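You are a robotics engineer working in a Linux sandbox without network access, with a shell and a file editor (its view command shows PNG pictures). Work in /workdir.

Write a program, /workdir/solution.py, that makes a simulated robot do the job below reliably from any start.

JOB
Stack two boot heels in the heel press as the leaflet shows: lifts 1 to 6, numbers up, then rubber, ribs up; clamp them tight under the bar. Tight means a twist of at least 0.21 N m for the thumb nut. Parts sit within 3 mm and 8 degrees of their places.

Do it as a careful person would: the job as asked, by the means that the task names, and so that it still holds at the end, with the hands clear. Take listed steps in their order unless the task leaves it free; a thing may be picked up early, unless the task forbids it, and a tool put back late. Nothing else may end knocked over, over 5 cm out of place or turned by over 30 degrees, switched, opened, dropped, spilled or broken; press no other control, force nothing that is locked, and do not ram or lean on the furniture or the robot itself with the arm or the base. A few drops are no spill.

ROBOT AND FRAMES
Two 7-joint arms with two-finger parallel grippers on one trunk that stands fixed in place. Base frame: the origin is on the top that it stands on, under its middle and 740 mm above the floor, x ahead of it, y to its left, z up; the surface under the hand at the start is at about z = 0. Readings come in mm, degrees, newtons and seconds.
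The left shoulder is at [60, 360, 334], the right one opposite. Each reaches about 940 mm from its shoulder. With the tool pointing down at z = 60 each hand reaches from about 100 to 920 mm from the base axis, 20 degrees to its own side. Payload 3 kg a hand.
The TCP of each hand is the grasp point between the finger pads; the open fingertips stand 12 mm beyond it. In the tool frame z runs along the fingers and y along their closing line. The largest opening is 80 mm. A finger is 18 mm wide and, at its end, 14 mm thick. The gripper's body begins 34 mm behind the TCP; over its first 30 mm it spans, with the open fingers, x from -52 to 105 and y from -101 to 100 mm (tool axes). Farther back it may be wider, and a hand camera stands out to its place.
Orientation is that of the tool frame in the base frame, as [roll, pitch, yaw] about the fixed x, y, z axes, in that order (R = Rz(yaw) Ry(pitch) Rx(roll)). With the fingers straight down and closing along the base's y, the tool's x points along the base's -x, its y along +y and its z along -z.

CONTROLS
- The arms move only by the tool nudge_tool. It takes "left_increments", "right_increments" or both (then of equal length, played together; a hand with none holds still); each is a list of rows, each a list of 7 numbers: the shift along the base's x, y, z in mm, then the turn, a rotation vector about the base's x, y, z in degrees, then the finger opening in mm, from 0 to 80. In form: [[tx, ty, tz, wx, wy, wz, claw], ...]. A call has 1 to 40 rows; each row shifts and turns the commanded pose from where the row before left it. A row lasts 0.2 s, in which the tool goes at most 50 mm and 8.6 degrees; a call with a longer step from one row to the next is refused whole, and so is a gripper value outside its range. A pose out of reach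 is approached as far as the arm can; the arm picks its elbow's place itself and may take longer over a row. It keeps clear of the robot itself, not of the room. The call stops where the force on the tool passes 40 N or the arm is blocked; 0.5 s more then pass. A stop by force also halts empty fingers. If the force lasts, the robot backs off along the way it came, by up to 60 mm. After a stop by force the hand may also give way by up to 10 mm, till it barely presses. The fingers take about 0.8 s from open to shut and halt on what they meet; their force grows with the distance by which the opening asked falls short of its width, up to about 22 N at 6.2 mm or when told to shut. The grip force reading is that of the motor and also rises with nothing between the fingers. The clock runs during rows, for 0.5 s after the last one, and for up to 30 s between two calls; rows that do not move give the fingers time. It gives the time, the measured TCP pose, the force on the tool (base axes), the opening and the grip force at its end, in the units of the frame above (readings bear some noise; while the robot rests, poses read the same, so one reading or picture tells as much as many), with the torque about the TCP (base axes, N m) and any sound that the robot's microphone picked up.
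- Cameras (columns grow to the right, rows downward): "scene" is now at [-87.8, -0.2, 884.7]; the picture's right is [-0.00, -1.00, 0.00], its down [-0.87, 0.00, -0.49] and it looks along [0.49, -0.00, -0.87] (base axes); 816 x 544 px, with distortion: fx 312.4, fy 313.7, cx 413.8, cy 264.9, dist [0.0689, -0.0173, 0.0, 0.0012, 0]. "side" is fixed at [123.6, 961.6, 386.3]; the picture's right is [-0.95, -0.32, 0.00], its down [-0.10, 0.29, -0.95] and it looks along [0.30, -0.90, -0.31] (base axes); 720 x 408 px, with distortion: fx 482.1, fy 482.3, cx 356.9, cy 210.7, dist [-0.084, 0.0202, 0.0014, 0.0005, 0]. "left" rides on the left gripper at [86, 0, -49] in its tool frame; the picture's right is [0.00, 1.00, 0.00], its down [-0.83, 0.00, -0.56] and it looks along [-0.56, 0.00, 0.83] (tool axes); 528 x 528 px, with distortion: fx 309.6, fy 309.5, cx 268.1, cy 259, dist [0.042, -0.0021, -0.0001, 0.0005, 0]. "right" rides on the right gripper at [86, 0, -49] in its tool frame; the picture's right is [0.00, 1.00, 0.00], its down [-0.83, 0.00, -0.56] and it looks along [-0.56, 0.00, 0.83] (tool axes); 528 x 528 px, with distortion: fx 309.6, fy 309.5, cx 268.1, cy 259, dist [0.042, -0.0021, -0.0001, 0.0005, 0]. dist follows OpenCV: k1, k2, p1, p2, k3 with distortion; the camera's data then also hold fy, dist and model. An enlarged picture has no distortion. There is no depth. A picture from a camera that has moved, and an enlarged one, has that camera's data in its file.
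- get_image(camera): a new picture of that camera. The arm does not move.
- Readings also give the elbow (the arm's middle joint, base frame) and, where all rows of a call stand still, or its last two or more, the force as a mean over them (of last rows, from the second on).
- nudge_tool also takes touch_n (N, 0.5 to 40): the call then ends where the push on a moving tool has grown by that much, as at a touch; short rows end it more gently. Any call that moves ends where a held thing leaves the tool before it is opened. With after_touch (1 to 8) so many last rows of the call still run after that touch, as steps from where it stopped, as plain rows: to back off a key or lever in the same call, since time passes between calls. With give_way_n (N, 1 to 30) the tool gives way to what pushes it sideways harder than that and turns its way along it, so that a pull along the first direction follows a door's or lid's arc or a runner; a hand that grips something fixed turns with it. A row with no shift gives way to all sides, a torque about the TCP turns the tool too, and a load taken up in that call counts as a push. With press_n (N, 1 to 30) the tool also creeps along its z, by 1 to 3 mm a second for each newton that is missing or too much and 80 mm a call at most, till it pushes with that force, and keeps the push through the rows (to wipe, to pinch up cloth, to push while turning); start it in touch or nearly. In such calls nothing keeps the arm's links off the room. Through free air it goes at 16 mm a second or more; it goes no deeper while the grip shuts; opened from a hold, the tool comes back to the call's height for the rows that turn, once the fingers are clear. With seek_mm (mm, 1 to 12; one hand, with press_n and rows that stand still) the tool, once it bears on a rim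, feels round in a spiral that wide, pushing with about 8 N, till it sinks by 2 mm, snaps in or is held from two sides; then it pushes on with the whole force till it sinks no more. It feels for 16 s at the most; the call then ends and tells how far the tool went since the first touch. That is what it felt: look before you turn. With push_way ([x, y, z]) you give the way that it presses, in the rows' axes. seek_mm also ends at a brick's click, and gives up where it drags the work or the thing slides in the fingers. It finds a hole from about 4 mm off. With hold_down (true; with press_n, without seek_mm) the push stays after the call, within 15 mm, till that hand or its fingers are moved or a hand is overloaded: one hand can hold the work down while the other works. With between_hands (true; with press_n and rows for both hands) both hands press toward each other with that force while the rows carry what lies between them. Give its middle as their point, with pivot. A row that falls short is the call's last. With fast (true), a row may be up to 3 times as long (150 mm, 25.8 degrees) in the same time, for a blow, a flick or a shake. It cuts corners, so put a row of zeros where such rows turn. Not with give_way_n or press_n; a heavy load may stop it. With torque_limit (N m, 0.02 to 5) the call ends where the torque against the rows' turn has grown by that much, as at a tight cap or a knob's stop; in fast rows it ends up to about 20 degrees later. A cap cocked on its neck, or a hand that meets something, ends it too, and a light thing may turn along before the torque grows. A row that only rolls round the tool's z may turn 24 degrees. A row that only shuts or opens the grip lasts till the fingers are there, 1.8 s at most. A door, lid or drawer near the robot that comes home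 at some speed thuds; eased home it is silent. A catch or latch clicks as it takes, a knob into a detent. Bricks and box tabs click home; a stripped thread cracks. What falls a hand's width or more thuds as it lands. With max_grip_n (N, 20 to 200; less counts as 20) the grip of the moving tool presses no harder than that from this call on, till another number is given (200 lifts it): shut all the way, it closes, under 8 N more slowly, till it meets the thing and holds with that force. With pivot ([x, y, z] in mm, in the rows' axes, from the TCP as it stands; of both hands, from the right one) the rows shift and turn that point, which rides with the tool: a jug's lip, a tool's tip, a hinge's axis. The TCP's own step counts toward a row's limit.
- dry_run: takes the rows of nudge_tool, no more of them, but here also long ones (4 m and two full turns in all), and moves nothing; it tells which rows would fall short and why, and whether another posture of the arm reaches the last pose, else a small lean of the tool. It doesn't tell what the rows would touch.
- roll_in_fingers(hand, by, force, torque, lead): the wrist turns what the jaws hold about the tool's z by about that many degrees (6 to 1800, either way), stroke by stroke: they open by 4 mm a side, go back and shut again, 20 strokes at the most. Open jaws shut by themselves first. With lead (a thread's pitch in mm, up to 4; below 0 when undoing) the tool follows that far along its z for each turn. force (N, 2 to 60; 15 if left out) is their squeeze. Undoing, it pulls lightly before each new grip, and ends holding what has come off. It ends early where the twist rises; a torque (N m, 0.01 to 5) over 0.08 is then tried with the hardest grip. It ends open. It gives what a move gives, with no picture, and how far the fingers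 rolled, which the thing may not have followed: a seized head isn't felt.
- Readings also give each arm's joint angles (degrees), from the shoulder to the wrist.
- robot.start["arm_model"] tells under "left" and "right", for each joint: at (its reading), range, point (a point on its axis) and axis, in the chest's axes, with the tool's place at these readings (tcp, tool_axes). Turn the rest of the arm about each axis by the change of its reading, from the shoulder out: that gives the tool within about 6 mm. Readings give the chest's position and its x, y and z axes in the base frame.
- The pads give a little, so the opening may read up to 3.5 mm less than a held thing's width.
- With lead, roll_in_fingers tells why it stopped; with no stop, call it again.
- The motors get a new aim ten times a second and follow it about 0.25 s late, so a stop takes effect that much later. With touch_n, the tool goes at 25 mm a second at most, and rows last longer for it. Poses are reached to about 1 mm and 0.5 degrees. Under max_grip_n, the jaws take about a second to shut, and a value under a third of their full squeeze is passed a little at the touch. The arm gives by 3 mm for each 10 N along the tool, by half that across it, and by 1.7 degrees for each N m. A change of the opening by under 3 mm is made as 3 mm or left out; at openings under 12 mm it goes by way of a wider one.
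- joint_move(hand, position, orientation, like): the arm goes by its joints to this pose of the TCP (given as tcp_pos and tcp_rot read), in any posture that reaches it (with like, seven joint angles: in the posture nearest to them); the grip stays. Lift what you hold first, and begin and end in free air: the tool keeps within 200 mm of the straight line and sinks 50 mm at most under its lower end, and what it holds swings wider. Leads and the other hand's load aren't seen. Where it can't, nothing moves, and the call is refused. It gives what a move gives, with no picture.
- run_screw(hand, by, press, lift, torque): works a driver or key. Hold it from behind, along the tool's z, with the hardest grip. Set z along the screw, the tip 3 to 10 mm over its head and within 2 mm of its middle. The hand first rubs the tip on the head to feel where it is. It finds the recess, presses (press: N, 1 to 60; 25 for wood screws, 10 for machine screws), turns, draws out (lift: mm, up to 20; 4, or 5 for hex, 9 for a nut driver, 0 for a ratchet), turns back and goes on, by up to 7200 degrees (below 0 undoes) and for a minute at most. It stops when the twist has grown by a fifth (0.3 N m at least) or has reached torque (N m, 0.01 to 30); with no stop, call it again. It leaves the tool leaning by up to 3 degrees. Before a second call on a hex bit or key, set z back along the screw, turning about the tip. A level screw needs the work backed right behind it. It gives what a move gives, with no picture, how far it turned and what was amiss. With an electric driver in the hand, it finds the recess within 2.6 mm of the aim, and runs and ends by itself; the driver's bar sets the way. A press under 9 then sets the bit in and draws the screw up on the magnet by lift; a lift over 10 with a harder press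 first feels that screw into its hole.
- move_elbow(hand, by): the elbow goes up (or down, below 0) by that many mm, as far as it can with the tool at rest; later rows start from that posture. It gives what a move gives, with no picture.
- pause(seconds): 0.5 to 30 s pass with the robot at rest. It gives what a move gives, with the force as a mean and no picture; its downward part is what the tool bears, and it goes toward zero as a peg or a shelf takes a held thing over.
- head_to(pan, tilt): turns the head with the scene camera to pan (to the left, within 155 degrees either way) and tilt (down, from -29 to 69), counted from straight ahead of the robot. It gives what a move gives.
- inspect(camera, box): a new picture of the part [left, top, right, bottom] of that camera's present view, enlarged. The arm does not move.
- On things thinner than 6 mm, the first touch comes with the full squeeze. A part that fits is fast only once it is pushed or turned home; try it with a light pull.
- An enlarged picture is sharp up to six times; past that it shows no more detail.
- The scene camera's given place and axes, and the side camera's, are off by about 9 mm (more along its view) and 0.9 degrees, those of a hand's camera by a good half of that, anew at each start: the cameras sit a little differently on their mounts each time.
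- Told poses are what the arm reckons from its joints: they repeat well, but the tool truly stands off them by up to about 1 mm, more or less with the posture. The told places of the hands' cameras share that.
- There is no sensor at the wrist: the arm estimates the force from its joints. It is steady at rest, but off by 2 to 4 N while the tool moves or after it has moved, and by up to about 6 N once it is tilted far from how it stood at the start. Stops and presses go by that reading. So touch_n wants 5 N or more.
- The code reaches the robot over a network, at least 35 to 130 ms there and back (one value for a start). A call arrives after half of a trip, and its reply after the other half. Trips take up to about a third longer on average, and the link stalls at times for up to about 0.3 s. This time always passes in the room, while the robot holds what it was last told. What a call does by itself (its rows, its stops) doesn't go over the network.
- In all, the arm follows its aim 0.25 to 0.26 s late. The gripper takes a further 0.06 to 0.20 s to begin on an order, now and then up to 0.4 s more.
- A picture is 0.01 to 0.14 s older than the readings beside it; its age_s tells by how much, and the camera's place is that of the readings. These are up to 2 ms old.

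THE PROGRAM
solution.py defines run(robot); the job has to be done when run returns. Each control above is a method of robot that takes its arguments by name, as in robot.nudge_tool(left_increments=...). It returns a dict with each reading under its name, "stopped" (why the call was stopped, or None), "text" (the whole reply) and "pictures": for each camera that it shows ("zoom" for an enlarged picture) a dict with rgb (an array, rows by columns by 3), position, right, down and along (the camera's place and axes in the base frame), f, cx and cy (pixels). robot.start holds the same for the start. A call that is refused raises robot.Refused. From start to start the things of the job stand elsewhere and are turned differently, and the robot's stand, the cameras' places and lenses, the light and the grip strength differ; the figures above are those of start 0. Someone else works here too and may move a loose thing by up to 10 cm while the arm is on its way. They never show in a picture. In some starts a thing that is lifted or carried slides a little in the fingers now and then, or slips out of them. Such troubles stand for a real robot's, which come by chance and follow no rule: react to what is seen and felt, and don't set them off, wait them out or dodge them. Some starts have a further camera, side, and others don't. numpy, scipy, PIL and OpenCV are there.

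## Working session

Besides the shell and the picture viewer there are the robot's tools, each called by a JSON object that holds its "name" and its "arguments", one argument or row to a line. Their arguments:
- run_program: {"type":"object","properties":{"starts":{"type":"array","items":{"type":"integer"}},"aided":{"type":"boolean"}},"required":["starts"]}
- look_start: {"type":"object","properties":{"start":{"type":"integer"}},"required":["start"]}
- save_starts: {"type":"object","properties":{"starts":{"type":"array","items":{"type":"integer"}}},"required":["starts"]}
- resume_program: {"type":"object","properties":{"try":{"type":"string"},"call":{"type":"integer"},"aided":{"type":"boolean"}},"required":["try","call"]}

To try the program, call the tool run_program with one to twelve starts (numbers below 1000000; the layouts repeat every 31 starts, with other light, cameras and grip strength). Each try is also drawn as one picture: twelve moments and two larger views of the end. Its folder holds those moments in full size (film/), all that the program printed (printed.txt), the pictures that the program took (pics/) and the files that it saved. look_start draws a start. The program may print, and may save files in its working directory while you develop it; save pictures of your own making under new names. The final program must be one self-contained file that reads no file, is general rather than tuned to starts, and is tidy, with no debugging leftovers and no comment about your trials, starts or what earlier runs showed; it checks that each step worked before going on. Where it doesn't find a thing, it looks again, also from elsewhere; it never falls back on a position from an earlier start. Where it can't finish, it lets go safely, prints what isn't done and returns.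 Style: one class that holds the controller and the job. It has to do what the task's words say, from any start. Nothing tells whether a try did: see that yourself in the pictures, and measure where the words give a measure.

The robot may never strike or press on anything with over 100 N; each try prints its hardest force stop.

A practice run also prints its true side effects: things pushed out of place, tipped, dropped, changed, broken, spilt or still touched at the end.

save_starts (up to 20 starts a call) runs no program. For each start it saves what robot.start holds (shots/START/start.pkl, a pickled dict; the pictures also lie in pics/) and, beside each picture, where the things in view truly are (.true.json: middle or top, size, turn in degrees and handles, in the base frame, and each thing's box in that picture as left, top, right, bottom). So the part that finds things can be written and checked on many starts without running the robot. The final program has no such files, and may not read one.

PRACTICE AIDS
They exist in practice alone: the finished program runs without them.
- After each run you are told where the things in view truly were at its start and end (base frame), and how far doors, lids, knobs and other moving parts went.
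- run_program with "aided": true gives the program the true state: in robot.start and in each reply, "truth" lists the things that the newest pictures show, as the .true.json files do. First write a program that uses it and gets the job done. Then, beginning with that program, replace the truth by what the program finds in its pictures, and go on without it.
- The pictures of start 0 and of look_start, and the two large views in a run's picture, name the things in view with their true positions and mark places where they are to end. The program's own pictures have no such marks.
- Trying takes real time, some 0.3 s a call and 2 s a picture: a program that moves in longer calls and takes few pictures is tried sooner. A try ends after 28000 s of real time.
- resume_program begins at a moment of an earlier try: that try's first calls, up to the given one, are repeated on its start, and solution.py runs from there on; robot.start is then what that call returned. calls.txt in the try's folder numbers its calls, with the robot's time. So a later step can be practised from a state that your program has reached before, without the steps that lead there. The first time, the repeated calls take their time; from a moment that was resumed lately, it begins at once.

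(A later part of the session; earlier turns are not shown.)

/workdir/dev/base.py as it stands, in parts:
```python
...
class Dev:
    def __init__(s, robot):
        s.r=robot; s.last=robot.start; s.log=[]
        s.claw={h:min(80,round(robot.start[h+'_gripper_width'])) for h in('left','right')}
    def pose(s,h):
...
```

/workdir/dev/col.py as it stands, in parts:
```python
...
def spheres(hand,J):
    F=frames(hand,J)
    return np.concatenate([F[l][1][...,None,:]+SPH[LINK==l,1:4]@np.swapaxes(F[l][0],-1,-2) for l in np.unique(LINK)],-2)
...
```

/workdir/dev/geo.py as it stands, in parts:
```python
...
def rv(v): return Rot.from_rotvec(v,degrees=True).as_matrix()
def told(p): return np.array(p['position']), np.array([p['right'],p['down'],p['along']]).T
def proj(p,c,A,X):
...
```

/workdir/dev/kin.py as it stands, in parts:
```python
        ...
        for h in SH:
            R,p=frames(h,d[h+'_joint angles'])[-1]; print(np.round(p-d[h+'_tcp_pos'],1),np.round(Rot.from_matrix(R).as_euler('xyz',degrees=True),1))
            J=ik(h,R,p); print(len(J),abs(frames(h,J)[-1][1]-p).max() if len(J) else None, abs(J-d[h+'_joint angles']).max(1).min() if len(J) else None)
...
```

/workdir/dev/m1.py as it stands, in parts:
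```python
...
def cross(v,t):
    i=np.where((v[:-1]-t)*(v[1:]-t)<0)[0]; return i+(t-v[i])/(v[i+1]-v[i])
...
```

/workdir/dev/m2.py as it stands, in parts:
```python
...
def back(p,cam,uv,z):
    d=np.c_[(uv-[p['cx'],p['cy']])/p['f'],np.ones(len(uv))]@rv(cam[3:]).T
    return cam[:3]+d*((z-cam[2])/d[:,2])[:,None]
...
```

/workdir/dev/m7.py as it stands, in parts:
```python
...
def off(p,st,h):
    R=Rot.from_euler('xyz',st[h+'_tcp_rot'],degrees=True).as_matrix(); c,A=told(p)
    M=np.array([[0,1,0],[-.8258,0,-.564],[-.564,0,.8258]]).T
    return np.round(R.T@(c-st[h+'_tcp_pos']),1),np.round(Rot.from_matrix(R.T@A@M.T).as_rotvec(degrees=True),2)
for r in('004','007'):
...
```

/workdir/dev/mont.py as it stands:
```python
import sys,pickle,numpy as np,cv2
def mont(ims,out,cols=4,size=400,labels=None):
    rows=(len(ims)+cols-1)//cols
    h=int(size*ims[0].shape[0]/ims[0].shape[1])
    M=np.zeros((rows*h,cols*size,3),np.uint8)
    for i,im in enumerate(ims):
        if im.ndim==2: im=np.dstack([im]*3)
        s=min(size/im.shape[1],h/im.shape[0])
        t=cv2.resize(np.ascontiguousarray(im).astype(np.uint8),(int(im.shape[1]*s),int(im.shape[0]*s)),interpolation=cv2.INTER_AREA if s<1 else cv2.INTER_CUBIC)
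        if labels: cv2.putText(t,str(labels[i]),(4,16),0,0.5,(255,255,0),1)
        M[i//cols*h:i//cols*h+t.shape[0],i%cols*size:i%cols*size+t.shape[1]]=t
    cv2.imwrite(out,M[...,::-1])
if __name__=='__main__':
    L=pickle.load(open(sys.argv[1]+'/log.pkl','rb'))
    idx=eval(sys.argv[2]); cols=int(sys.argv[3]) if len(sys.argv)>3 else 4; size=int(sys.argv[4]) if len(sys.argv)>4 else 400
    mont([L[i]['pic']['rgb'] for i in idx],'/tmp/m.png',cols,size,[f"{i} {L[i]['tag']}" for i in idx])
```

```bash
mkdir -p /workdir/dev/src; cd /workdir/dev/src; cat > a_head.py <<'E'
"""Stacks two boot heels in the heel press and clamps them under the bar.

Lengths are in mm and angles in degrees; a pose is a 4 x 4 matrix. A thing's frame lies in the
middle of its underside, with y toward the round end of a heel.
"""
from itertools import product
from types import SimpleNamespace as Record

import cv2
import numpy as np
from numpy.linalg import inv, norm
from scipy.spatial.transform import Rotation

UP = np.array([0.0, 0.0, 1.0])


# ---------------------------------------------------------------------------- geometry

def pose(shift=(0, 0, 0), turn=(0, 0, 0)):
    """The pose, or array of poses, with this shift and rotation vector."""
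    shift, turn = np.broadcast_arrays(np.array(shift, float), np.array(turn, float))
    turns = Rotation.from_rotvec(np.array(turn).reshape(-1, 3), degrees=True)
    result = np.tile(np.eye(4), shift.shape[:-1] + (1, 1))
    result[..., :3, :3] = turns.as_matrix().reshape(shift.shape + (3,))
    result[..., :3, 3] = shift
    return result


def turn_of(frame):
    return Rotation.from_matrix(frame[..., :3, :3]).as_rotvec(degrees=True)


def tilt_of(frame):
    return np.degrees(np.arccos(np.clip(frame[2, 2], -1, 1)))


def raised(frame, height):
    return pose(height * UP) @ frame


def carry(frame, points):
    """Points given in a frame, as seen from outside it."""
    return points @ np.swapaxes(frame[..., :3, :3], -1, -2) + frame[..., None, :3, 3]


def grid(*ranges):
    """All combinations of values; each range is (half span, step), or 0 for none."""
    values = [np.arange(-r[0], r[0] + r[1] / 2, r[1]) if r else [0.0] for r in ranges]
    return np.stack(np.meshgrid(*values), -1).reshape(-1, len(ranges))


def box(centre, half, rounding=0.0, frame=np.eye(4)):
    return Record(frame=frame @ pose(centre), half=np.array(half, float), rounding=rounding)


def gaps(boxes, centres, radii):
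    """The least distance from spheres (centres: ... x n x 3) to the boxes."""
    least = np.full(centres.shape[:-2], np.inf)
    for solid in boxes:
        beyond = abs(carry(inv(solid.frame), centres)) - solid.half + solid.rounding
        distance = norm(np.maximum(beyond, 0), axis=-1) - solid.rounding - radii
        least = np.minimum(least, distance.min(-1))
    return least


def trace(corners, spacing, closed=True):
    """Evenly spaced points along a polygon, each with its direction (n x 2 x 3)."""
    corners = np.array([*corners, corners[0]] if closed else corners, float)
    sides = np.diff(corners, axis=0)
    ends = np.cumsum(norm(sides, axis=1))
    count = round(ends[-1] / spacing)
    along = (np.arange(count) + 0.5) * ends[-1] / count
    side = np.searchsorted(ends, along)
    directions = sides[side] / norm(sides[side], axis=1, keepdims=True)
    return np.stack([corners[side + 1] - directions * (ends[side] - along)[:, None], directions], 1)


def circle(x, y, z, radius):
    angles = np.radians(np.arange(0, 360, 5))
    return [(x + radius * np.cos(a), y + radius * np.sin(a), z) for a in angles]


def rectangle(length, width, z=0):
    return [(x * length / 2, y * width / 2, z) for x, y in ((1, -1), (1, 1), (-1, 1), (-1, -1))]


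def heel_outline(width, length):
    angles = np.radians(np.arange(0, 181, 3))
    arc = [(width / 2 * np.cos(a), length * (0.515 * np.sin(a) - 0.015), 0) for a in angles]
    return np.array([(0.48 * width, -length / 2, 0), *arc, (-0.48 * width, -length / 2, 0)])


# ---------------------------------------------------------------------------- the things

PLATE_TOP, PIN_TOP, STUD_TOP = 15.0, 61.5, 89.0
HEEL_X, FLAT_EDGE_Y, PIN_X, PIN_INSET = 42.0, -25.9, 12.0, 13.0
STUD_X, STUD_Y = 98.0, -5.8
LEAFLET_SLOPE = 59.0
HEEL = ["lift 1", "lift 2", "lift 3", "lift 4", "lift 5", "lift 6", "rubber"]
NO_EDGES = np.zeros((0, 2, 3))


def shape(size, rim=NO_EDGES, holes=(), lines=NO_EDGES, colour=None):
    """A thing's size and edges: its lower rim, the holes in its top and its printed lines."""
    holes = [trace(circle(x, y, size[2], radius), radius / 2) for x, y, radius in holes]
    return Record(size=np.array(size, float), rim=rim, holes=np.concatenate([NO_EDGES, *holes]),
                  lines=lines, colour=colour)


def heel_shape(level):
    width, length, rubber = 58 - 2.6 * level, 62 - 3.0 * level, HEEL[level] == "rubber"
    holes = [(side * PIN_X, PIN_INSET - length / 2, 2.6) for side in (-1, 1)]
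    return shape((width, length, 6 if rubber else 7), trace(heel_outline(width, length), 2), holes,
                 colour="black" if rubber else ("brown", "tan")[level % 2])


def press_shape():
    """The plate, and both sides of its white outlines, each with the white on its left."""
    lines = []
    for side in (-1, 1):
        middle = (side * HEEL_X, FLAT_EDGE_Y + 31, PLATE_TOP)
        lines.append(trace(heel_outline(59.8, 63.8) + middle, 4))
        lines.append(trace(heel_outline(56.2, 60.2)[::-1] + middle, 4))
    return shape((232, 96, PLATE_TOP), trace(rectangle(232, 96, 3), 3), lines=np.concatenate(lines))


def leaflet_shape():
    """The frames round the leaflet's pictures, on a page that leans back."""
    rules = [((x, 7, 0), (x, 266, 0)) for x in np.linspace(-201.3, 201.3, 5)]
    rules += [((-201, y, 0), (201, y, 0)) for y in np.linspace(7.2, 266.3, 4)]
    lines = np.concatenate([trace(rule, 18, closed=False) for rule in rules])
    return shape((420, 297, 0), lines=lines @ pose(turn=(LEAFLET_SLOPE, 0, 0))[:3, :3].T)


SHAPES = {kind: heel_shape(level) for level, kind in enumerate(HEEL)} | {
    "bar": shape((228, 34, 12), trace(rectangle(228, 34), 3), [(-STUD_X, 0, 5), (STUD_X, 0, 5)]),
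    "nut": shape((30, 30, 13), trace(circle(0, 0, 0, 14.7), 1.5), [(0, 0, 4.3)], colour="yellow"),
    "press": press_shape(),
    "leaflet": leaflet_shape(),
}
RIM, CREASE, HOLE, LINE = range(4)


def edges(kind, eye):
    """The edges of a thing that show from a point in its frame, and the sort of each."""
    model = SHAPES[kind]
    top = model.rim.copy()
    top[:, 0, 2] = model.size[2]
    facing = (np.cross(top[:, 1], UP) * (eye - top[:, 0])).sum(1) > 0
    groups = [np.where(facing[:, None, None], model.rim, top), top[facing], model.holes, model.lines]
    return np.concatenate(groups), np.repeat([RIM, CREASE, HOLE, LINE], [len(g) for g in groups])


def body(kind, frame):
    """The box round a loose thing."""
    half = SHAPES[kind].size / 2
    return box(half * UP, half, 2, frame)


# ---------------------------------------------------------------------------- the arms

HANDS = ("left", "right")
MIRROR = {"left": np.diag([1.0, -1, 1, 1]), "right": np.eye(4)}
SHOULDER = (60, -360, 334)
LINKS = [pose((a, 0, 0), (twist, 0, 0)) @ pose((0, 0, d)) for a, twist, d in (
    (0, 0, 0), (0, -90, 0), (0, 90, 316), (82.5, 90, 0), (-82.5, -90, 384), (0, 90, 0), (88, 90, 0))]
TOOL_LENGTH = 207
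JOINT_SIGN = np.array([1, 1, 1, -1, 1, -1, 1])
JOINT_ZERO = np.array([0, 0, 0, 0, 0, 180, 180])
JOINT_LOW = np.array([-164, -99, -164, 6, -164, -33, -209]) + 6
JOINT_HIGH = np.array([164, 99, 164, 174, 164, 179, 119]) - 6
PARKED = np.array([-80.0, -15, 20, 130, 0, 65, -20])


def beads(link, first, last, radius, count=1):
    return [(link, *centre, radius) for centre in np.linspace(first, last, count)]


ARM_SPHERES = np.array(
    beads(0, (0, 0, -290), (0, 0, -290), 76) + beads(0, (0, 0, -190), (0, 0, -40), 58, 5)
    + beads(1, (0, 0, -70), (0, 0, 70), 60, 4) + beads(1, (0, -70, 0), (0, -200, 0), 58, 4)
    + beads(2, (0, 0, -90), (50, 0, -30), 58, 2)
    + beads(3, (0, 0, -55), (0, 0, 55), 58, 3) + beads(3, (-60, 50, 0), (-82, 170, 0), 58, 4)
    + beads(4, (0, 65, -160), (0, 90, -60), 36, 4) + beads(4, (0, 0, 0), (0, 80, 0), 50, 3)
    + beads(5, (88, -35, 0), (88, 35, 0), 46, 3) + beads(5, (44, 0, 0), (44, 0, 0), 46))
HAND_SPHERES = np.array(
    beads(7, (0, 0, -130), (0, 0, -130), 46) + beads(7, (-58, 0, -125), (-58, 0, -125), 30)
    + beads(7, (0, -74, -78), (0, 74, -78), 31, 7)
    + [bead for x in (-1, 1) for bead in beads(7, (9 * x, -86, -60), (9 * x, 86, -60), 17, 11)
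       + beads(7, (10 * x, -91, -44), (10 * x, 91, -44), 11, 16)]
    + beads(7, (86, 0, -52), (86, 0, -52), 24) + beads(7, (35, 0, -85), (62, 0, -66), 14, 2))
FINGER_SPHERES = np.array([(7, x, 7.5, z, 7.5) for x in (-2, 2) for z in (4.5, -4)]
                          + [(7, 0, 11, -12, 10), (7, 0, 15, -22, 12), (7, 0, 15, -30, 12)])


def gripper_spheres(opening):
    finger = FINGER_SPHERES + (0, 0, opening / 2, 0, 0)
    return np.r_[HAND_SPHERES, finger, finger * (1, 1, -1, 1, 1)]


def link_frames(joints):
    """The right arm's seven link frames and its tool frame; the left arm is its mirror image."""
    turns = pose(turn=(joints * JOINT_SIGN + JOINT_ZERO)[..., None] * UP)
    frames = [pose(SHOULDER)]
    for index, link in enumerate(LINKS):
        frames.append(frames[-1] @ link @ turns[..., index, :, :])
    return np.stack(frames[1:] + [frames[-1] @ pose(TOOL_LENGTH * UP)], -3)


def tool_at(hand, joints):
    return MIRROR[hand] @ link_frames(joints)[..., 7, :, :] @ MIRROR[hand]


def arm_spheres(hand, joints, spheres):
    """Where spheres that ride on the links stand at these joint angles."""
    frames = link_frames(joints)[..., spheres[:, 0].astype(int), :3, :]
    centres = np.einsum("...nij,nj->...ni", frames[..., :3], spheres[:, 1:4]) + frames[..., 3]
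    return centres @ MIRROR[hand][:3, :3]


def solve_joints(hand, tool, seeds):
    """Joint angles near each seed that put the tool at a pose, and which of them do."""
    goal, joints = MIRROR[hand] @ tool @ MIRROR[hand], np.array(seeds, float)
    for _ in range(25):
        frames = link_frames(joints)
        tips = frames[:, 7, :3, 3]
        error = np.c_[(goal[:3, 3] - tips) / 5, turn_of(goal @ inv(frames[:, 7]))]
        if abs(error).max() < 0.02:
            break
        axes = frames[:, :7, :3, 2] * JOINT_SIGN[:, None]
        sweeps = np.radians(np.cross(axes, tips[:, None] - frames[:, :7, :3, 3])) / 5
        rates = np.concatenate([sweeps, axes], 2)
        normal = np.swapaxes(rates, 1, 2) @ rates + 0.003 * np.eye(6)
        step = (rates @ np.linalg.solve(normal, error[..., None]))[..., 0]
        step /= np.maximum(1, abs(step).max(1, keepdims=True) / 25)
        joints = np.clip(joints + step, JOINT_LOW, JOINT_HIGH)
    return joints, abs(error).max(1) < 0.1


# ---------------------------------------------------------------------------- pictures

def project(shot, points, eye=None):
    """Pixels of points in a picture, and the mm that a pixel spans at each."""
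    seen = carry(inv(shot.eye if eye is None else eye), points)
    depth = np.maximum(seen[..., 2:], 1)
    return seen[..., :2] / depth * shot.focal + shot.centre, depth[..., 0] / shot.focal


def project_edges(shot, frame, lines, eye=None):
    """Pixels of edge points, the edges' normals there (to their right), and mm per pixel."""
    pixels, scale = project(shot, carry(frame, lines[:, 0]), eye)
    along = project(shot, carry(frame, lines[:, 0] + 0.5 * lines[:, 1]), eye)[0] - pixels
    along /= norm(along, axis=-1, keepdims=True) + 1e-9
    return pixels, along[..., ::-1] * (-1, 1), scale


def sample(image, pixels):
    """The image's values at a table of pixels."""
    return cv2.remap(image, pixels.astype(np.float32), None, cv2.INTER_LINEAR,
                     borderMode=cv2.BORDER_REPLICATE)


def slopes(image, blur):
    smooth = cv2.GaussianBlur(image, None, blur)
    return [cv2.Sobel(smooth, -1, *order, scale=1 / 8) for order in ((1, 0), (0, 1))]


def visible(shot, points, blockers=()):
    """Which points lie in the picture with neither an arm nor a box in front of them."""
    pixels, _ = project(shot, points)
    shown = ((pixels > 4) & (pixels < np.array(shot.image.shape[1::-1]) - 5)).all(1)
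    eye = shot.eye[:3, 3]
    rays = points - eye
    centres, radii = shot.spheres[:, :3] - eye, shot.spheres[:, 3]
    share = np.clip(rays @ centres.T / (rays ** 2).sum(1, keepdims=True), 0, 1)
    shown &= (norm(share[..., None] * rays[:, None] - centres, axis=2) > radii).all(1)
    for solid in blockers:
        start = carry(inv(solid.frame), eye[None])
        walls = np.array([-1, 1])[:, None, None] * (solid.half + 1.5)
        crossings = (walls - start) / (rays @ solid.frame[:3, :3] + 1e-9)
        enter, leave = crossings.min(0).max(1), crossings.max(0).min(1)
        shown &= (enter > leave) | (enter > 1) | (leave < 0)
    return shown


def search(shot, kind, candidates, step):
    """The candidate pose at which a thing's edges run best along those of the picture."""
    middle = candidates[len(candidates) // 2]
    lines, sorts = edges(kind, carry(inv(middle), shot.eye[None, :3, 3]))
    lines = lines[(sorts != RIM) | (lines[:, 0, 2] == SHAPES[kind].size[2])]
    lines = lines[::1 + len(lines) // 130]
    blur = max(1.0, 0.4 * step / project(shot, middle[None, :3, 3])[1][0])
    dx, dy = slopes(np.log(shot.image + 20), blur)
    strength = (dx ** 2 + dy ** 2).sum(2) + (0.04 / blur) ** 2
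    field = np.dstack([(dx ** 2 - dy ** 2).sum(2), (2 * dx * dy).sum(2)]) / strength[..., None]
    field[[0, -1]] = field[:, [0, -1]] = 0
    scores = []
    for some in np.array_split(candidates, 1 + len(candidates) // 2000):
        pixels, normals, _ = project_edges(shot, some, lines)
        found, (nx, ny) = sample(field, pixels), np.moveaxis(normals, -1, 0)
        scores.append((found[..., 0] * (nx ** 2 - ny ** 2) + found[..., 1] * 2 * nx * ny).mean(1))
    scores = np.concatenate(scores)
    return candidates[scores.argmax()], scores.max()


def edge_evidence(shot, kind, frame, eye, reach, blockers):
    """Edges of the picture within reach of a thing's own, and how moves of the thing (six)
    and of the camera (six) would shift its own toward them."""
    lines, sorts = edges(kind, carry(inv(frame), eye[None, :3, 3]))
    shown = visible(shot, carry(frame, lines[:, 0]), blockers)
    if not shown.any():
        return None
    lines, sorts = lines[shown], sorts[shown]
    pixels, normals, scale = project_edges(shot, frame, lines, eye)
    steps = np.linspace(-reach, reach, 61)
    spots = pixels[:, None] + (steps / scale[:, None])[..., None] * normals[:, None]
    dx, dy = (sample(slope, spots) for slope in shot.slopes)
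    across = dx * normals[:, None, :1] + dy * normals[:, None, 1:]
    rise = (across ** 2).sum(2)
    before, here, after = rise[:, :-2], rise[:, 1:-1], rise[:, 2:]
    peak = (here > before) & (here >= after)
    peak &= (sorts != LINE)[:, None] | (across[:, 1:-1].sum(2) < 0)
    straight = (rise / ((dx ** 2 + dy ** 2).sum(2) + 1e-9))[:, 1:-1] ** 3
    faint = (0.012 * (sample(shot.image, spots).mean((1, 2)) + 60)) ** 2
    strength = peak * straight * here / (here + faint[:, None] + 0.1 * here.max(1, keepdims=True))
    bend = np.minimum(before - 2 * here + after, -1e-9)
    offsets = steps[1:-1] + peak * (before - after) / (2 * bend) * (steps[1] - steps[0])
    nudges = pose(0.05 * np.eye(6)[:, :3], 0.05 * np.eye(6)[:, 3:])
    moved = np.r_[project(shot, carry(frame @ nudges, lines[:, 0]), eye)[0],
                  project(shot, carry(frame, lines[:, 0]), eye @ nudges)[0]]
    rates = (((moved - pixels) * normals).sum(2) * scale / 0.05).T
    return offsets, strength, rates, scale, sorts


def fit(shots, kind, guess, spread, reach=3.0, blockers=(), mount_spread=(0,) * 6):
    """Fits a thing's edges to pictures, from a guess that is off by about spread along and about
    its axes. Gives its pose, the camera's shift on its mount, and the share of edges that match."""
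    spread, change = np.r_[spread, mount_spread] + 1e-6, np.zeros(12)
    for width in (reach, reach / 2, 0.8, 0.5):
        frame, mount = guess @ pose(change[:3], change[3:6]), pose(change[6:9], change[9:])
        found = [edge_evidence(shot, kind, frame, shot.eye @ mount, 2 * width + 1, blockers)
                 for shot in shots]
        if not any(found):
            return Record(frame=guess, mount=np.eye(4), match=0.0, holes=0.0, seen=0.0)
        offsets, strength, rates, scale, sorts = map(np.concatenate, zip(*filter(None, found)))
        step = np.zeros(12)
        for tolerance in np.geomspace(width, width / 2, 6):
            tolerance = np.maximum(tolerance, 0.7 * scale)[:, None]
            belief = strength * np.exp(-0.5 * ((offsets - (rates @ step)[:, None]) / tolerance) ** 2)
            total = belief.sum(1) + 1e-9
            weighted = rates.T * total / (total + 0.15) / (0.5 + tolerance[:, 0]) ** 2
            step = np.linalg.solve(weighted @ rates + np.diag(spread ** -2),
                                   weighted @ ((belief * offsets).sum(1) / total) - change / spread ** 2)
        change += step
    near = abs(offsets - (rates @ step)[:, None]) < 0.35 + 0.7 * scale[:, None]
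    matched = (near & (strength > 0.25)).any(1)
    outline, holes = (sorts == RIM) | (sorts == LINE), sorts == HOLE
    model = SHAPES[kind]
    return Record(frame=guess @ pose(change[:3], change[3:6]), mount=pose(change[6:9], change[9:]),
                  match=matched[outline].sum() / max(1, outline.sum()),
                  holes=matched[holes].sum() / max(1, holes.sum()),
                  seen=outline.sum() / len(shots) / (len(model.rim) + len(model.lines)))
E
cat > ../lib.py <<'E'
import sys,pickle,time,json,glob
exec(open('/workdir/dev/src/a_head.py').read())
from mont import mont
np.set_printoptions(precision=2,suppress=True,linewidth=170)
def tool_of(st,h):
    T=np.eye(4); T[:3,:3]=Rotation.from_euler('xyz',st[h+'_tcp_rot'],degrees=True).as_matrix(); T[:3,3]=st[h+'_tcp_pos']; return T
def mkshot(e,mount=np.eye(4)):
    p=e['pic']; st=e['state']; eye=np.eye(4); eye[:3]=np.c_[p['right'],p['down'],p['along'],p['position']]
    U,_,V=np.linalg.svd(eye[:3,:3]); eye[:3,:3]=U@V
    eye=eye@mount; S=[]
    for h in HANDS:
        g=gripper_spheres(st[h+'_gripper_width'])
        if h==e['cam']: g=g[len(HAND_SPHERES):]; S.append(np.c_[carry(tool_of(st,h),g[:,1:4]),g[:,4]])
        else: g=np.r_[ARM_SPHERES,g]; S.append(np.c_[arm_spheres(h,np.array(st[h+'_joint angles']),g),g[:,4]])
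    im=p['rgb'].astype(np.float32)
    return Record(eye=eye,focal=p['f'],centre=np.array([p['cx'],p['cy']]),image=im,slopes=slopes(im,1.0),spheres=np.concatenate(S))
def xyy(T): return np.r_[T[:3,3],turn_of(T)]
def draw(shot,items,k=2,blockers=(),gain=1.5):
    im=cv2.resize(np.clip(shot.image*gain,0,255).astype(np.uint8),None,fx=k,fy=k,interpolation=cv2.INTER_CUBIC)
    for kind,T in items:
        l,s=edges(kind,carry(inv(T),shot.eye[None,:3,3])); P=carry(T,l[:,0]); v=visible(shot,P,blockers); uv=project(shot,P)[0]
        for q,so,vi in zip(uv,s,v):
            if abs(q).max()<3000: cv2.circle(im,tuple(np.round(((q+.5)*k-.5)*16).astype(int)),16,[(255,0,0),(255,255,0),(0,255,255),(255,0,255)][so] if vi else (0,0,255),-1,cv2.LINE_AA,4)
    return im
E
cd ..; cat > t.py <<'E'
from lib import *
L=pickle.load(open('../runs/004_start0/log.pkl','rb'))
print([(i,e['tag'],round(e['pic']['f'])) for i,e in enumerate(L[:36])])
idx=[i for i,e in enumerate(L[:36]) if e['pic']['f']<700]
P=pose((231.2,96.7,0),(0,0,-97.7))
t=time.time()
M=pose((.2,3.95,-6),(.14,.39,0))
shots=[mkshot(L[i],M) for i in idx]
r=fit(shots,'press',P,(5,5,1,0,0,2),3,mount_spread=(5,5,5,.5,.5,.5)); print(time.time()-t,xyy(r.frame),xyy(M@r.mount),r.match,r.seen)
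M=M@r.mount; P=r.frame
full=SHAPES['press']
import copy
for i in idx:
    s=mkshot(L[i],M); o=[]
    for mode in('all','rim','lines'):
        m=copy.copy(full)
        if mode=='rim': m.lines=NO_EDGES
        if mode=='lines': m.rim=NO_EDGES
        SHAPES['press']=m
        q=fit([s],'press',P,(2,2,1,0,0,1)); o.append(np.r_[xyy(inv(P)@q.frame)[[0,1,2,5]],q.match])
    SHAPES['press']=full
    print(i,*o)
ims=[draw(mkshot(L[i],M),[('press',P)]) for i in idx[:4]]
mont(ims,'/tmp/m.png',2,900)
E
python3 t.py
```

```text
[(0, 'press', 501), (1, 'press', 994), (2, 'press', 994), (3, 'press', 995), (4, 'press', 995), (5, 'press', 501), (6, 'press', 994), (7, 'press', 994), (8, 'press', 996), (9, 'press', 996), (10, 'press', 563), (11, 'press', 994), (12, 'press', 994), (13, 'press', 996), (14, 'press', 996), (15, 'press', 501), (16, 'press', 995), (17, 'press', 995), (18, 'press', 999), (19, 'press', 1002), (20, 'press', 501), (21, 'press', 995), (22, 'press', 995), (23, 'press', 997), (24, 'press', 1003), (25, 'press', 501), (26, 'press', 501), (27, 'press', 995), (28, 'press', 995), (29, 'press', 1000), (30, 'press', 999), (31, 'press', 501), (32, 'press', 995), (33, 'press', 994), (34, 'press', 996), (35, 'press', 994)]
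0.2971208095550537 [231.95  97.15  -2.89   0.     0.   -97.83] [ 0.68  2.8  -3.33  0.17  0.34  0.11] 0.9218155197657394 0.99504662004662
0 [-0.01  0.02  0.24  0.02  0.96] [-0.01  0.13  0.1   0.    0.92] [-0.02 -0.11  0.74  0.07  0.98]
5 [ 0.08  0.07 -0.05 -0.01  0.96] [ 0.04  0.19 -0.39  0.    0.95] [ 0.09 -0.29  0.76 -0.02  0.97]
10 [ 0.14 -0.2   0.39  0.11  0.88] [ 0.05 -0.12  0.07  0.15  0.87] [ 0.18 -0.48  1.02 -0.04  0.94]
15 [ 0.02 -0.08 -0.13 -0.03  0.96] [ 0.08  0.07 -0.5  -0.03  0.99] [ 0.31 -0.49  0.79 -0.02  0.97]
20 [-0.33 -0.36 -0.81  0.19  0.82] [-0.56 -0.73 -1.48  0.16  0.74] [0.43 0.01 0.55 0.02 0.91]
25 [-0.17 -0.04  0.42  0.01  0.97] [-0.13 -0.01  0.25  0.01  0.96] [-0.14 -0.1   0.78  0.01  0.97]
26 [ 0.2  -0.04 -0.27 -0.09  0.94] [ 0.    0.06 -0.63 -0.08  0.93] [ 0.13 -0.23  0.31 -0.02  0.97]
31 [-0.13  0.08 -0.19 -0.04  0.98] [-0.39  0.15 -0.49 -0.03  0.98] [-0.09 -0.03  0.14 -0.03  0.97]
```

View /tmp/m.png

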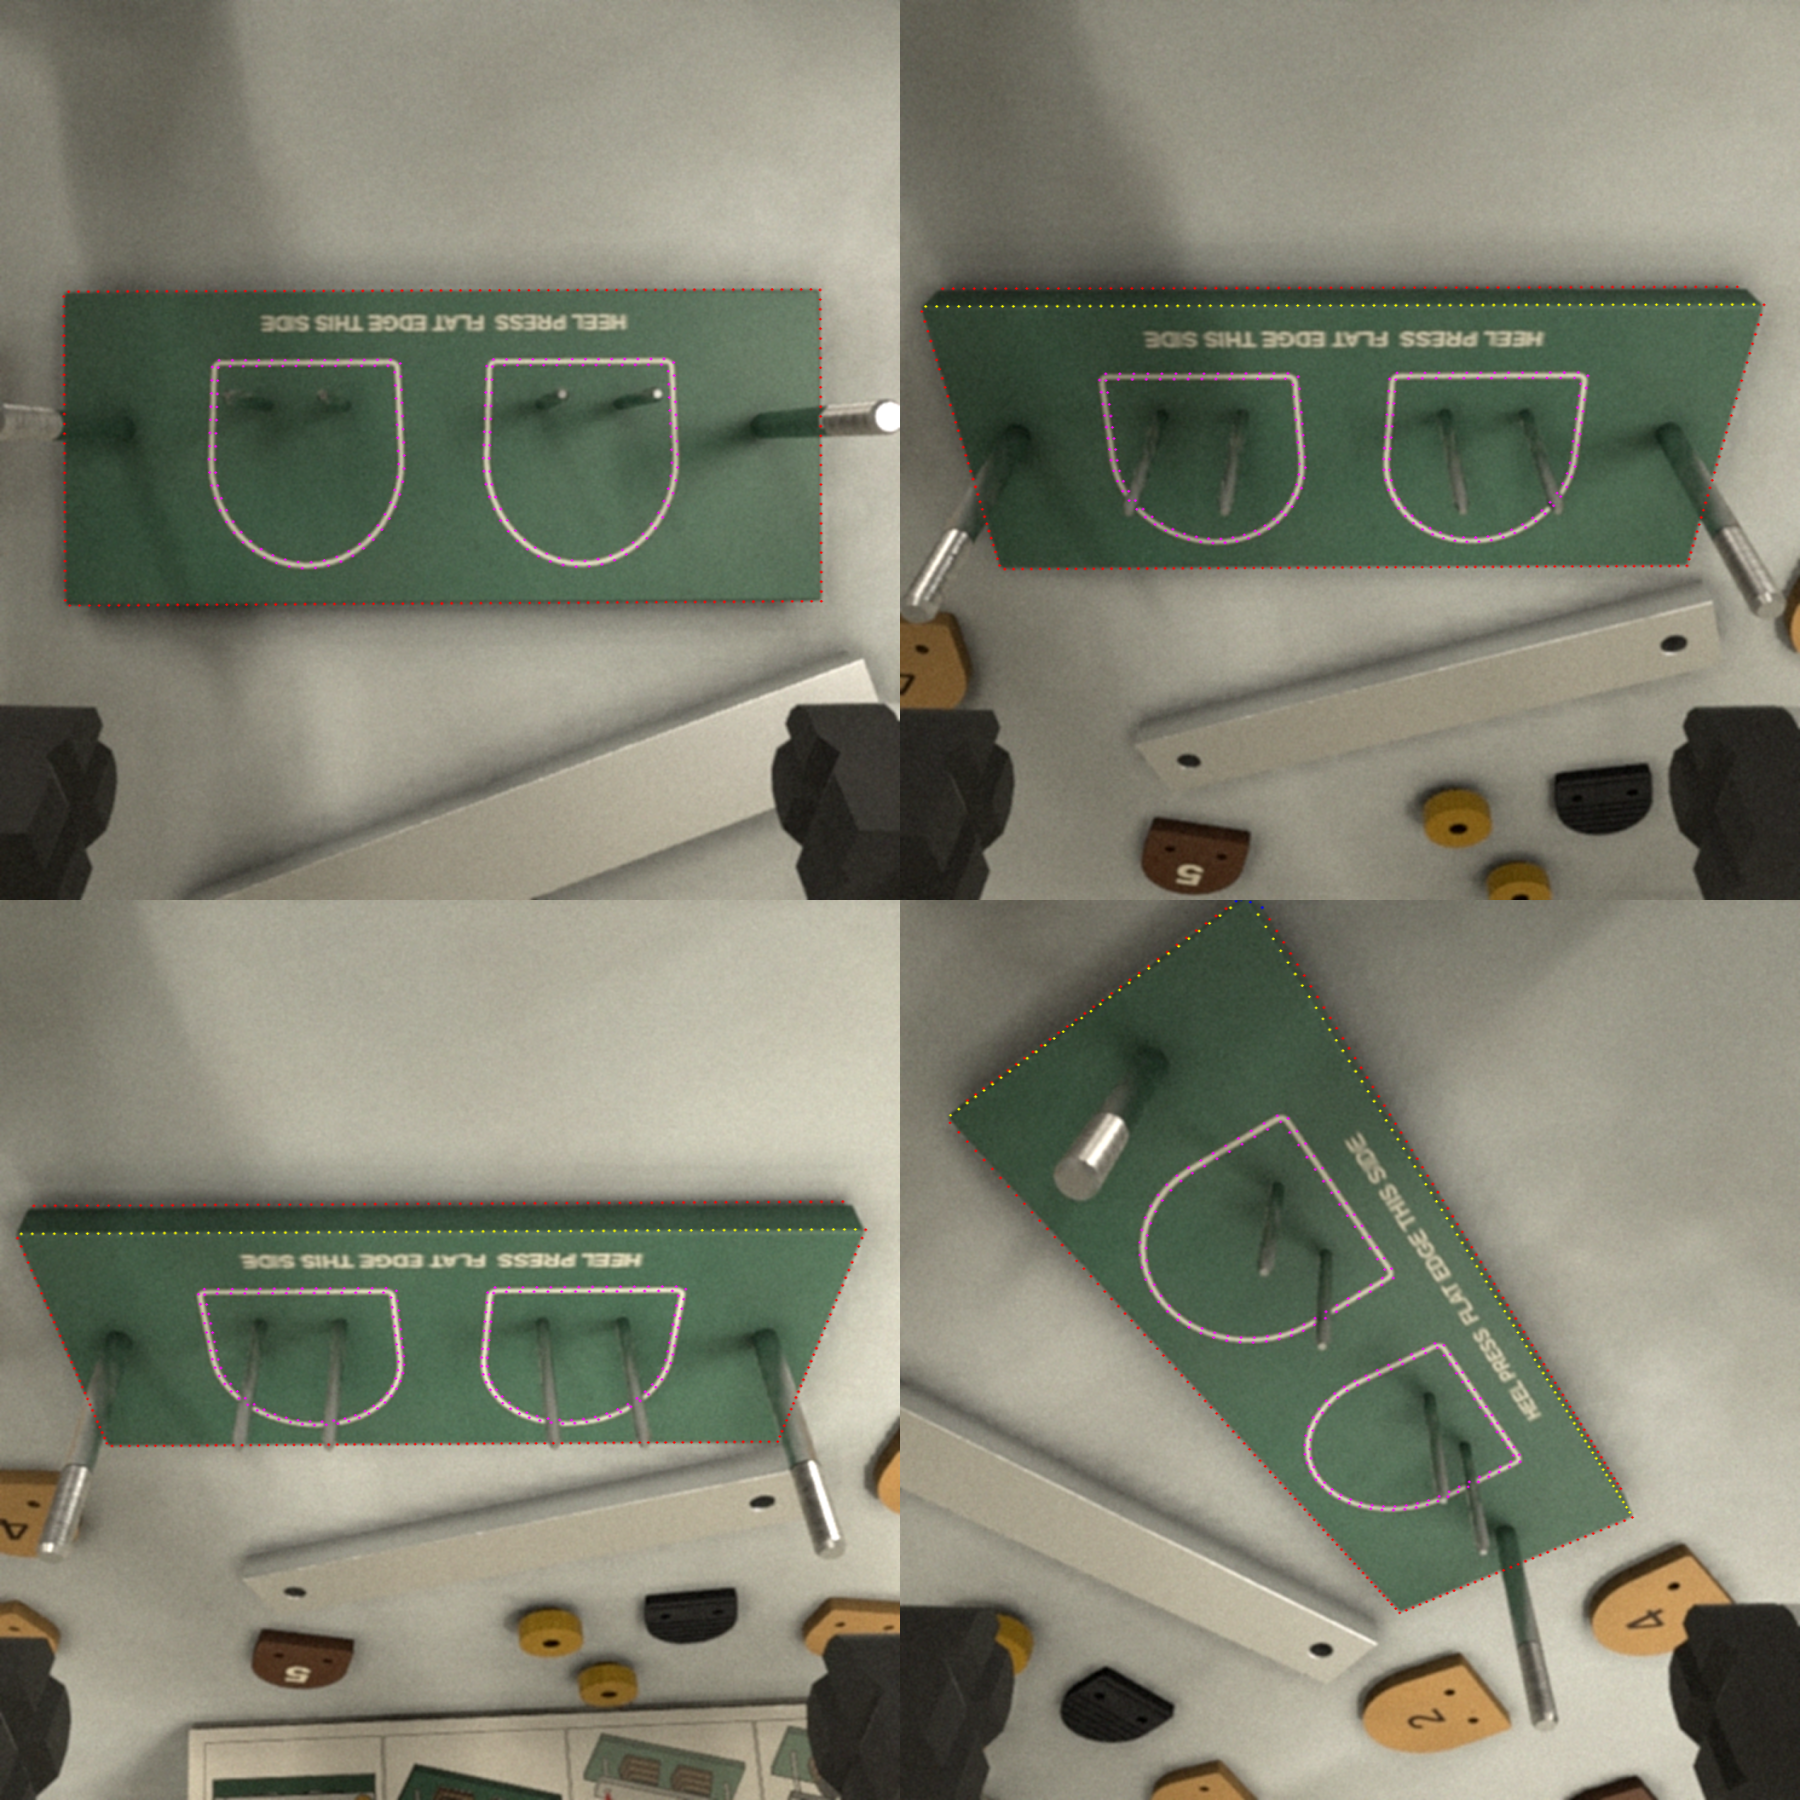

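```bash
cd /workdir/dev; cat > t.py <<'E'
from lib import *
L=pickle.load(open('../runs/004_start0/log.pkl','rb'))
P=pose((231.95,97.15,-2.89),(0,0,-97.83)); M=pose((.68,2.8,-3.33),(.17,.34,.11))
groups=[range(0,5),range(5,10),range(10,15),range(15,20),range(20,25),range(26,31),range(31,36)]
ims=[];lab=[]
for g in groups[1:5]:
    shots=[mkshot(L[i],M) for i in g]
    q=fit(shots,'press',P,(2,2,2,1,1,1)); print(xyy(inv(P)@q.frame),q.match)
    for i,s in zip(g,shots):
        if i==g[0]: continue
        for c,r in [((-98,-5.8,89),3.2),((98,-5.8,89),3.2),((-30,-12.9,61.5),1),((54,-12.9,61.5),1)]:
            uv=project(s,carry(q.frame,np.array([c])))[0][0]
            if (uv>60).all() and (uv<468).all():
                k=4; o=np.round(uv).astype(int)-60
                im=cv2.resize(np.clip(s.image[o[1]:o[1]+120,o[0]:o[0]+120]*1.5,0,255).astype(np.uint8),None,fx=k,fy=k,interpolation=cv2.INTER_CUBIC)
                for dz,col in((0,(255,0,0)),(3,(0,255,255))):
                    for p in project(s,carry(q.frame,np.array(circle(c[0],c[1],c[2]+dz,r))[::4]))[0]:
                        cv2.circle(im,tuple(np.round((p-o+.5)*k).astype(int)),1,col,-1)
                ims.append(im); lab.append((i,c))
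mont(ims[:12],'/tmp/m.png',4,400,lab)
E
python3 t.py; grep -n "touch\|stopped\|changed" ../runs/005_start0/printed.txt | head; grep -n "changed" -B1 ../runs/006_start0/printed.txt | cut -c1-250 | head
```

```text
[ 0.03  0.01  0.07 -0.13  0.09  0.04] 0.9382826475849732
[ 0.14 -0.    0.38  0.05  0.16  0.14] 0.8379032258064516
[-0.08 -0.25  0.08 -0.32  0.05  0.01] 0.969243557772236
[-0.33 -0.41 -0.78  0.81  0.24 -0.06] 0.8736310025273799
7:right err [-0.6  0.1  4.3] [-0.04  0.09 -0.3 ] F [0.7, 0.5, 0.6] w 72.0 [22.1, 21.7, -0.5, 154.3, 2.4, 4.1, -5.4] stopped in row 14 (right hand): the force on the tool changed by as much as was asked; the commanded pose now lies on the row's line, as far along as the tool got
29:stopped in row 14 (right hand): the force on the tool changed by as much as was asked; the commanded pose now lies on the row's line, as far along as the tool got
68:right err [ 0.1  0.  15.5] [-0.   0.   0.3] F [2.0, -2.1, -0.3] w 56.3 [49.7, 15.2, 15.9, 146.6, -12.7, 19.1, 84.4] stopped in row 5 (right hand): the force on the tool changed by as much as was asked; the commanded pose now lies on the row's line, as far along as the tool got
90:stopped in row 5 (right hand): the force on the tool changed by as much as was asked; the commanded pose now lies on the row's line, as far along as the tool got
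117:right err [ 0.7  1.7 19.5] [-0.  0. -0.] F [0.3, 0.0, 0.3] w 69.2 [46.4, 7.1, 12.9, 168.4, -19.2, 4.9, 98.4] stopped in row 4 (right hand): the force on the tool passed its limit at 40 N (the readings are from after the stop); the commanded pose is now the measured one
118:right err [ 0.3  2.2 20. ] [ 0.28 -0.1  -0.  ] F [-0.1, -0.2, -0.1] w 69.2 [46.7, 7.1, 12.6, 168.5, -19.6, 4.5, 98.6] stopped in row 2 (right hand): the force on the tool passed its limit at 40 N (the readings are from after the stop); the commanded pose is now the measured one
119:right err [ 0.6  2.5 19. ] [ 0.47 -0.17 -0.  ] F [2.0, 0.3, -2.4] w 69.2 [47.2, 7.4, 11.7, 168.5, -20.4, 4.1, 99.2] stopped in row 2 (right hand): the force on the tool passed its limit at 40 N (the readings are from after the stop); the commanded pose is now the measured one
120:right err [ 0.5  3.7 18. ] [ 1.22 -0.44 -0.  ] F [1.1, 0.6, -2.0] w 69.2 [49.4, 7.9, 9.1, 168.5, -22.6, 2.7, 101.0] stopped in row 2 (right hand): the force on the tool passed its limit at 40 N (the readings are from after the stop); the commanded pose is now the measured one
121:right err [ 2.1  6.7 35.8] [ 4.59 -1.13  0.18] F [1.3, 1.5, -1.0] w 69.2 [57.7, 10.0, -0.7, 169.1, -26.0, -3.9, 102.9] stopped in row 3 (right hand): the force on the tool passed its limit at 40 N (the readings are from after the stop); the commanded pose is now the measured one
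122:right err [ 2.7  7.  33.7] [ 5.97 -1.42  0.16] F [1.3, 1.5, -1.0] w 69.2 [62.0, 11.1, -5.1, 169.4, -25.6, -7.0, 102.5] stopped in row 3 (right hand): the force on the tool passed its limit at 41 N (the readings are from after the stop); the commanded pose is now the measured one
```

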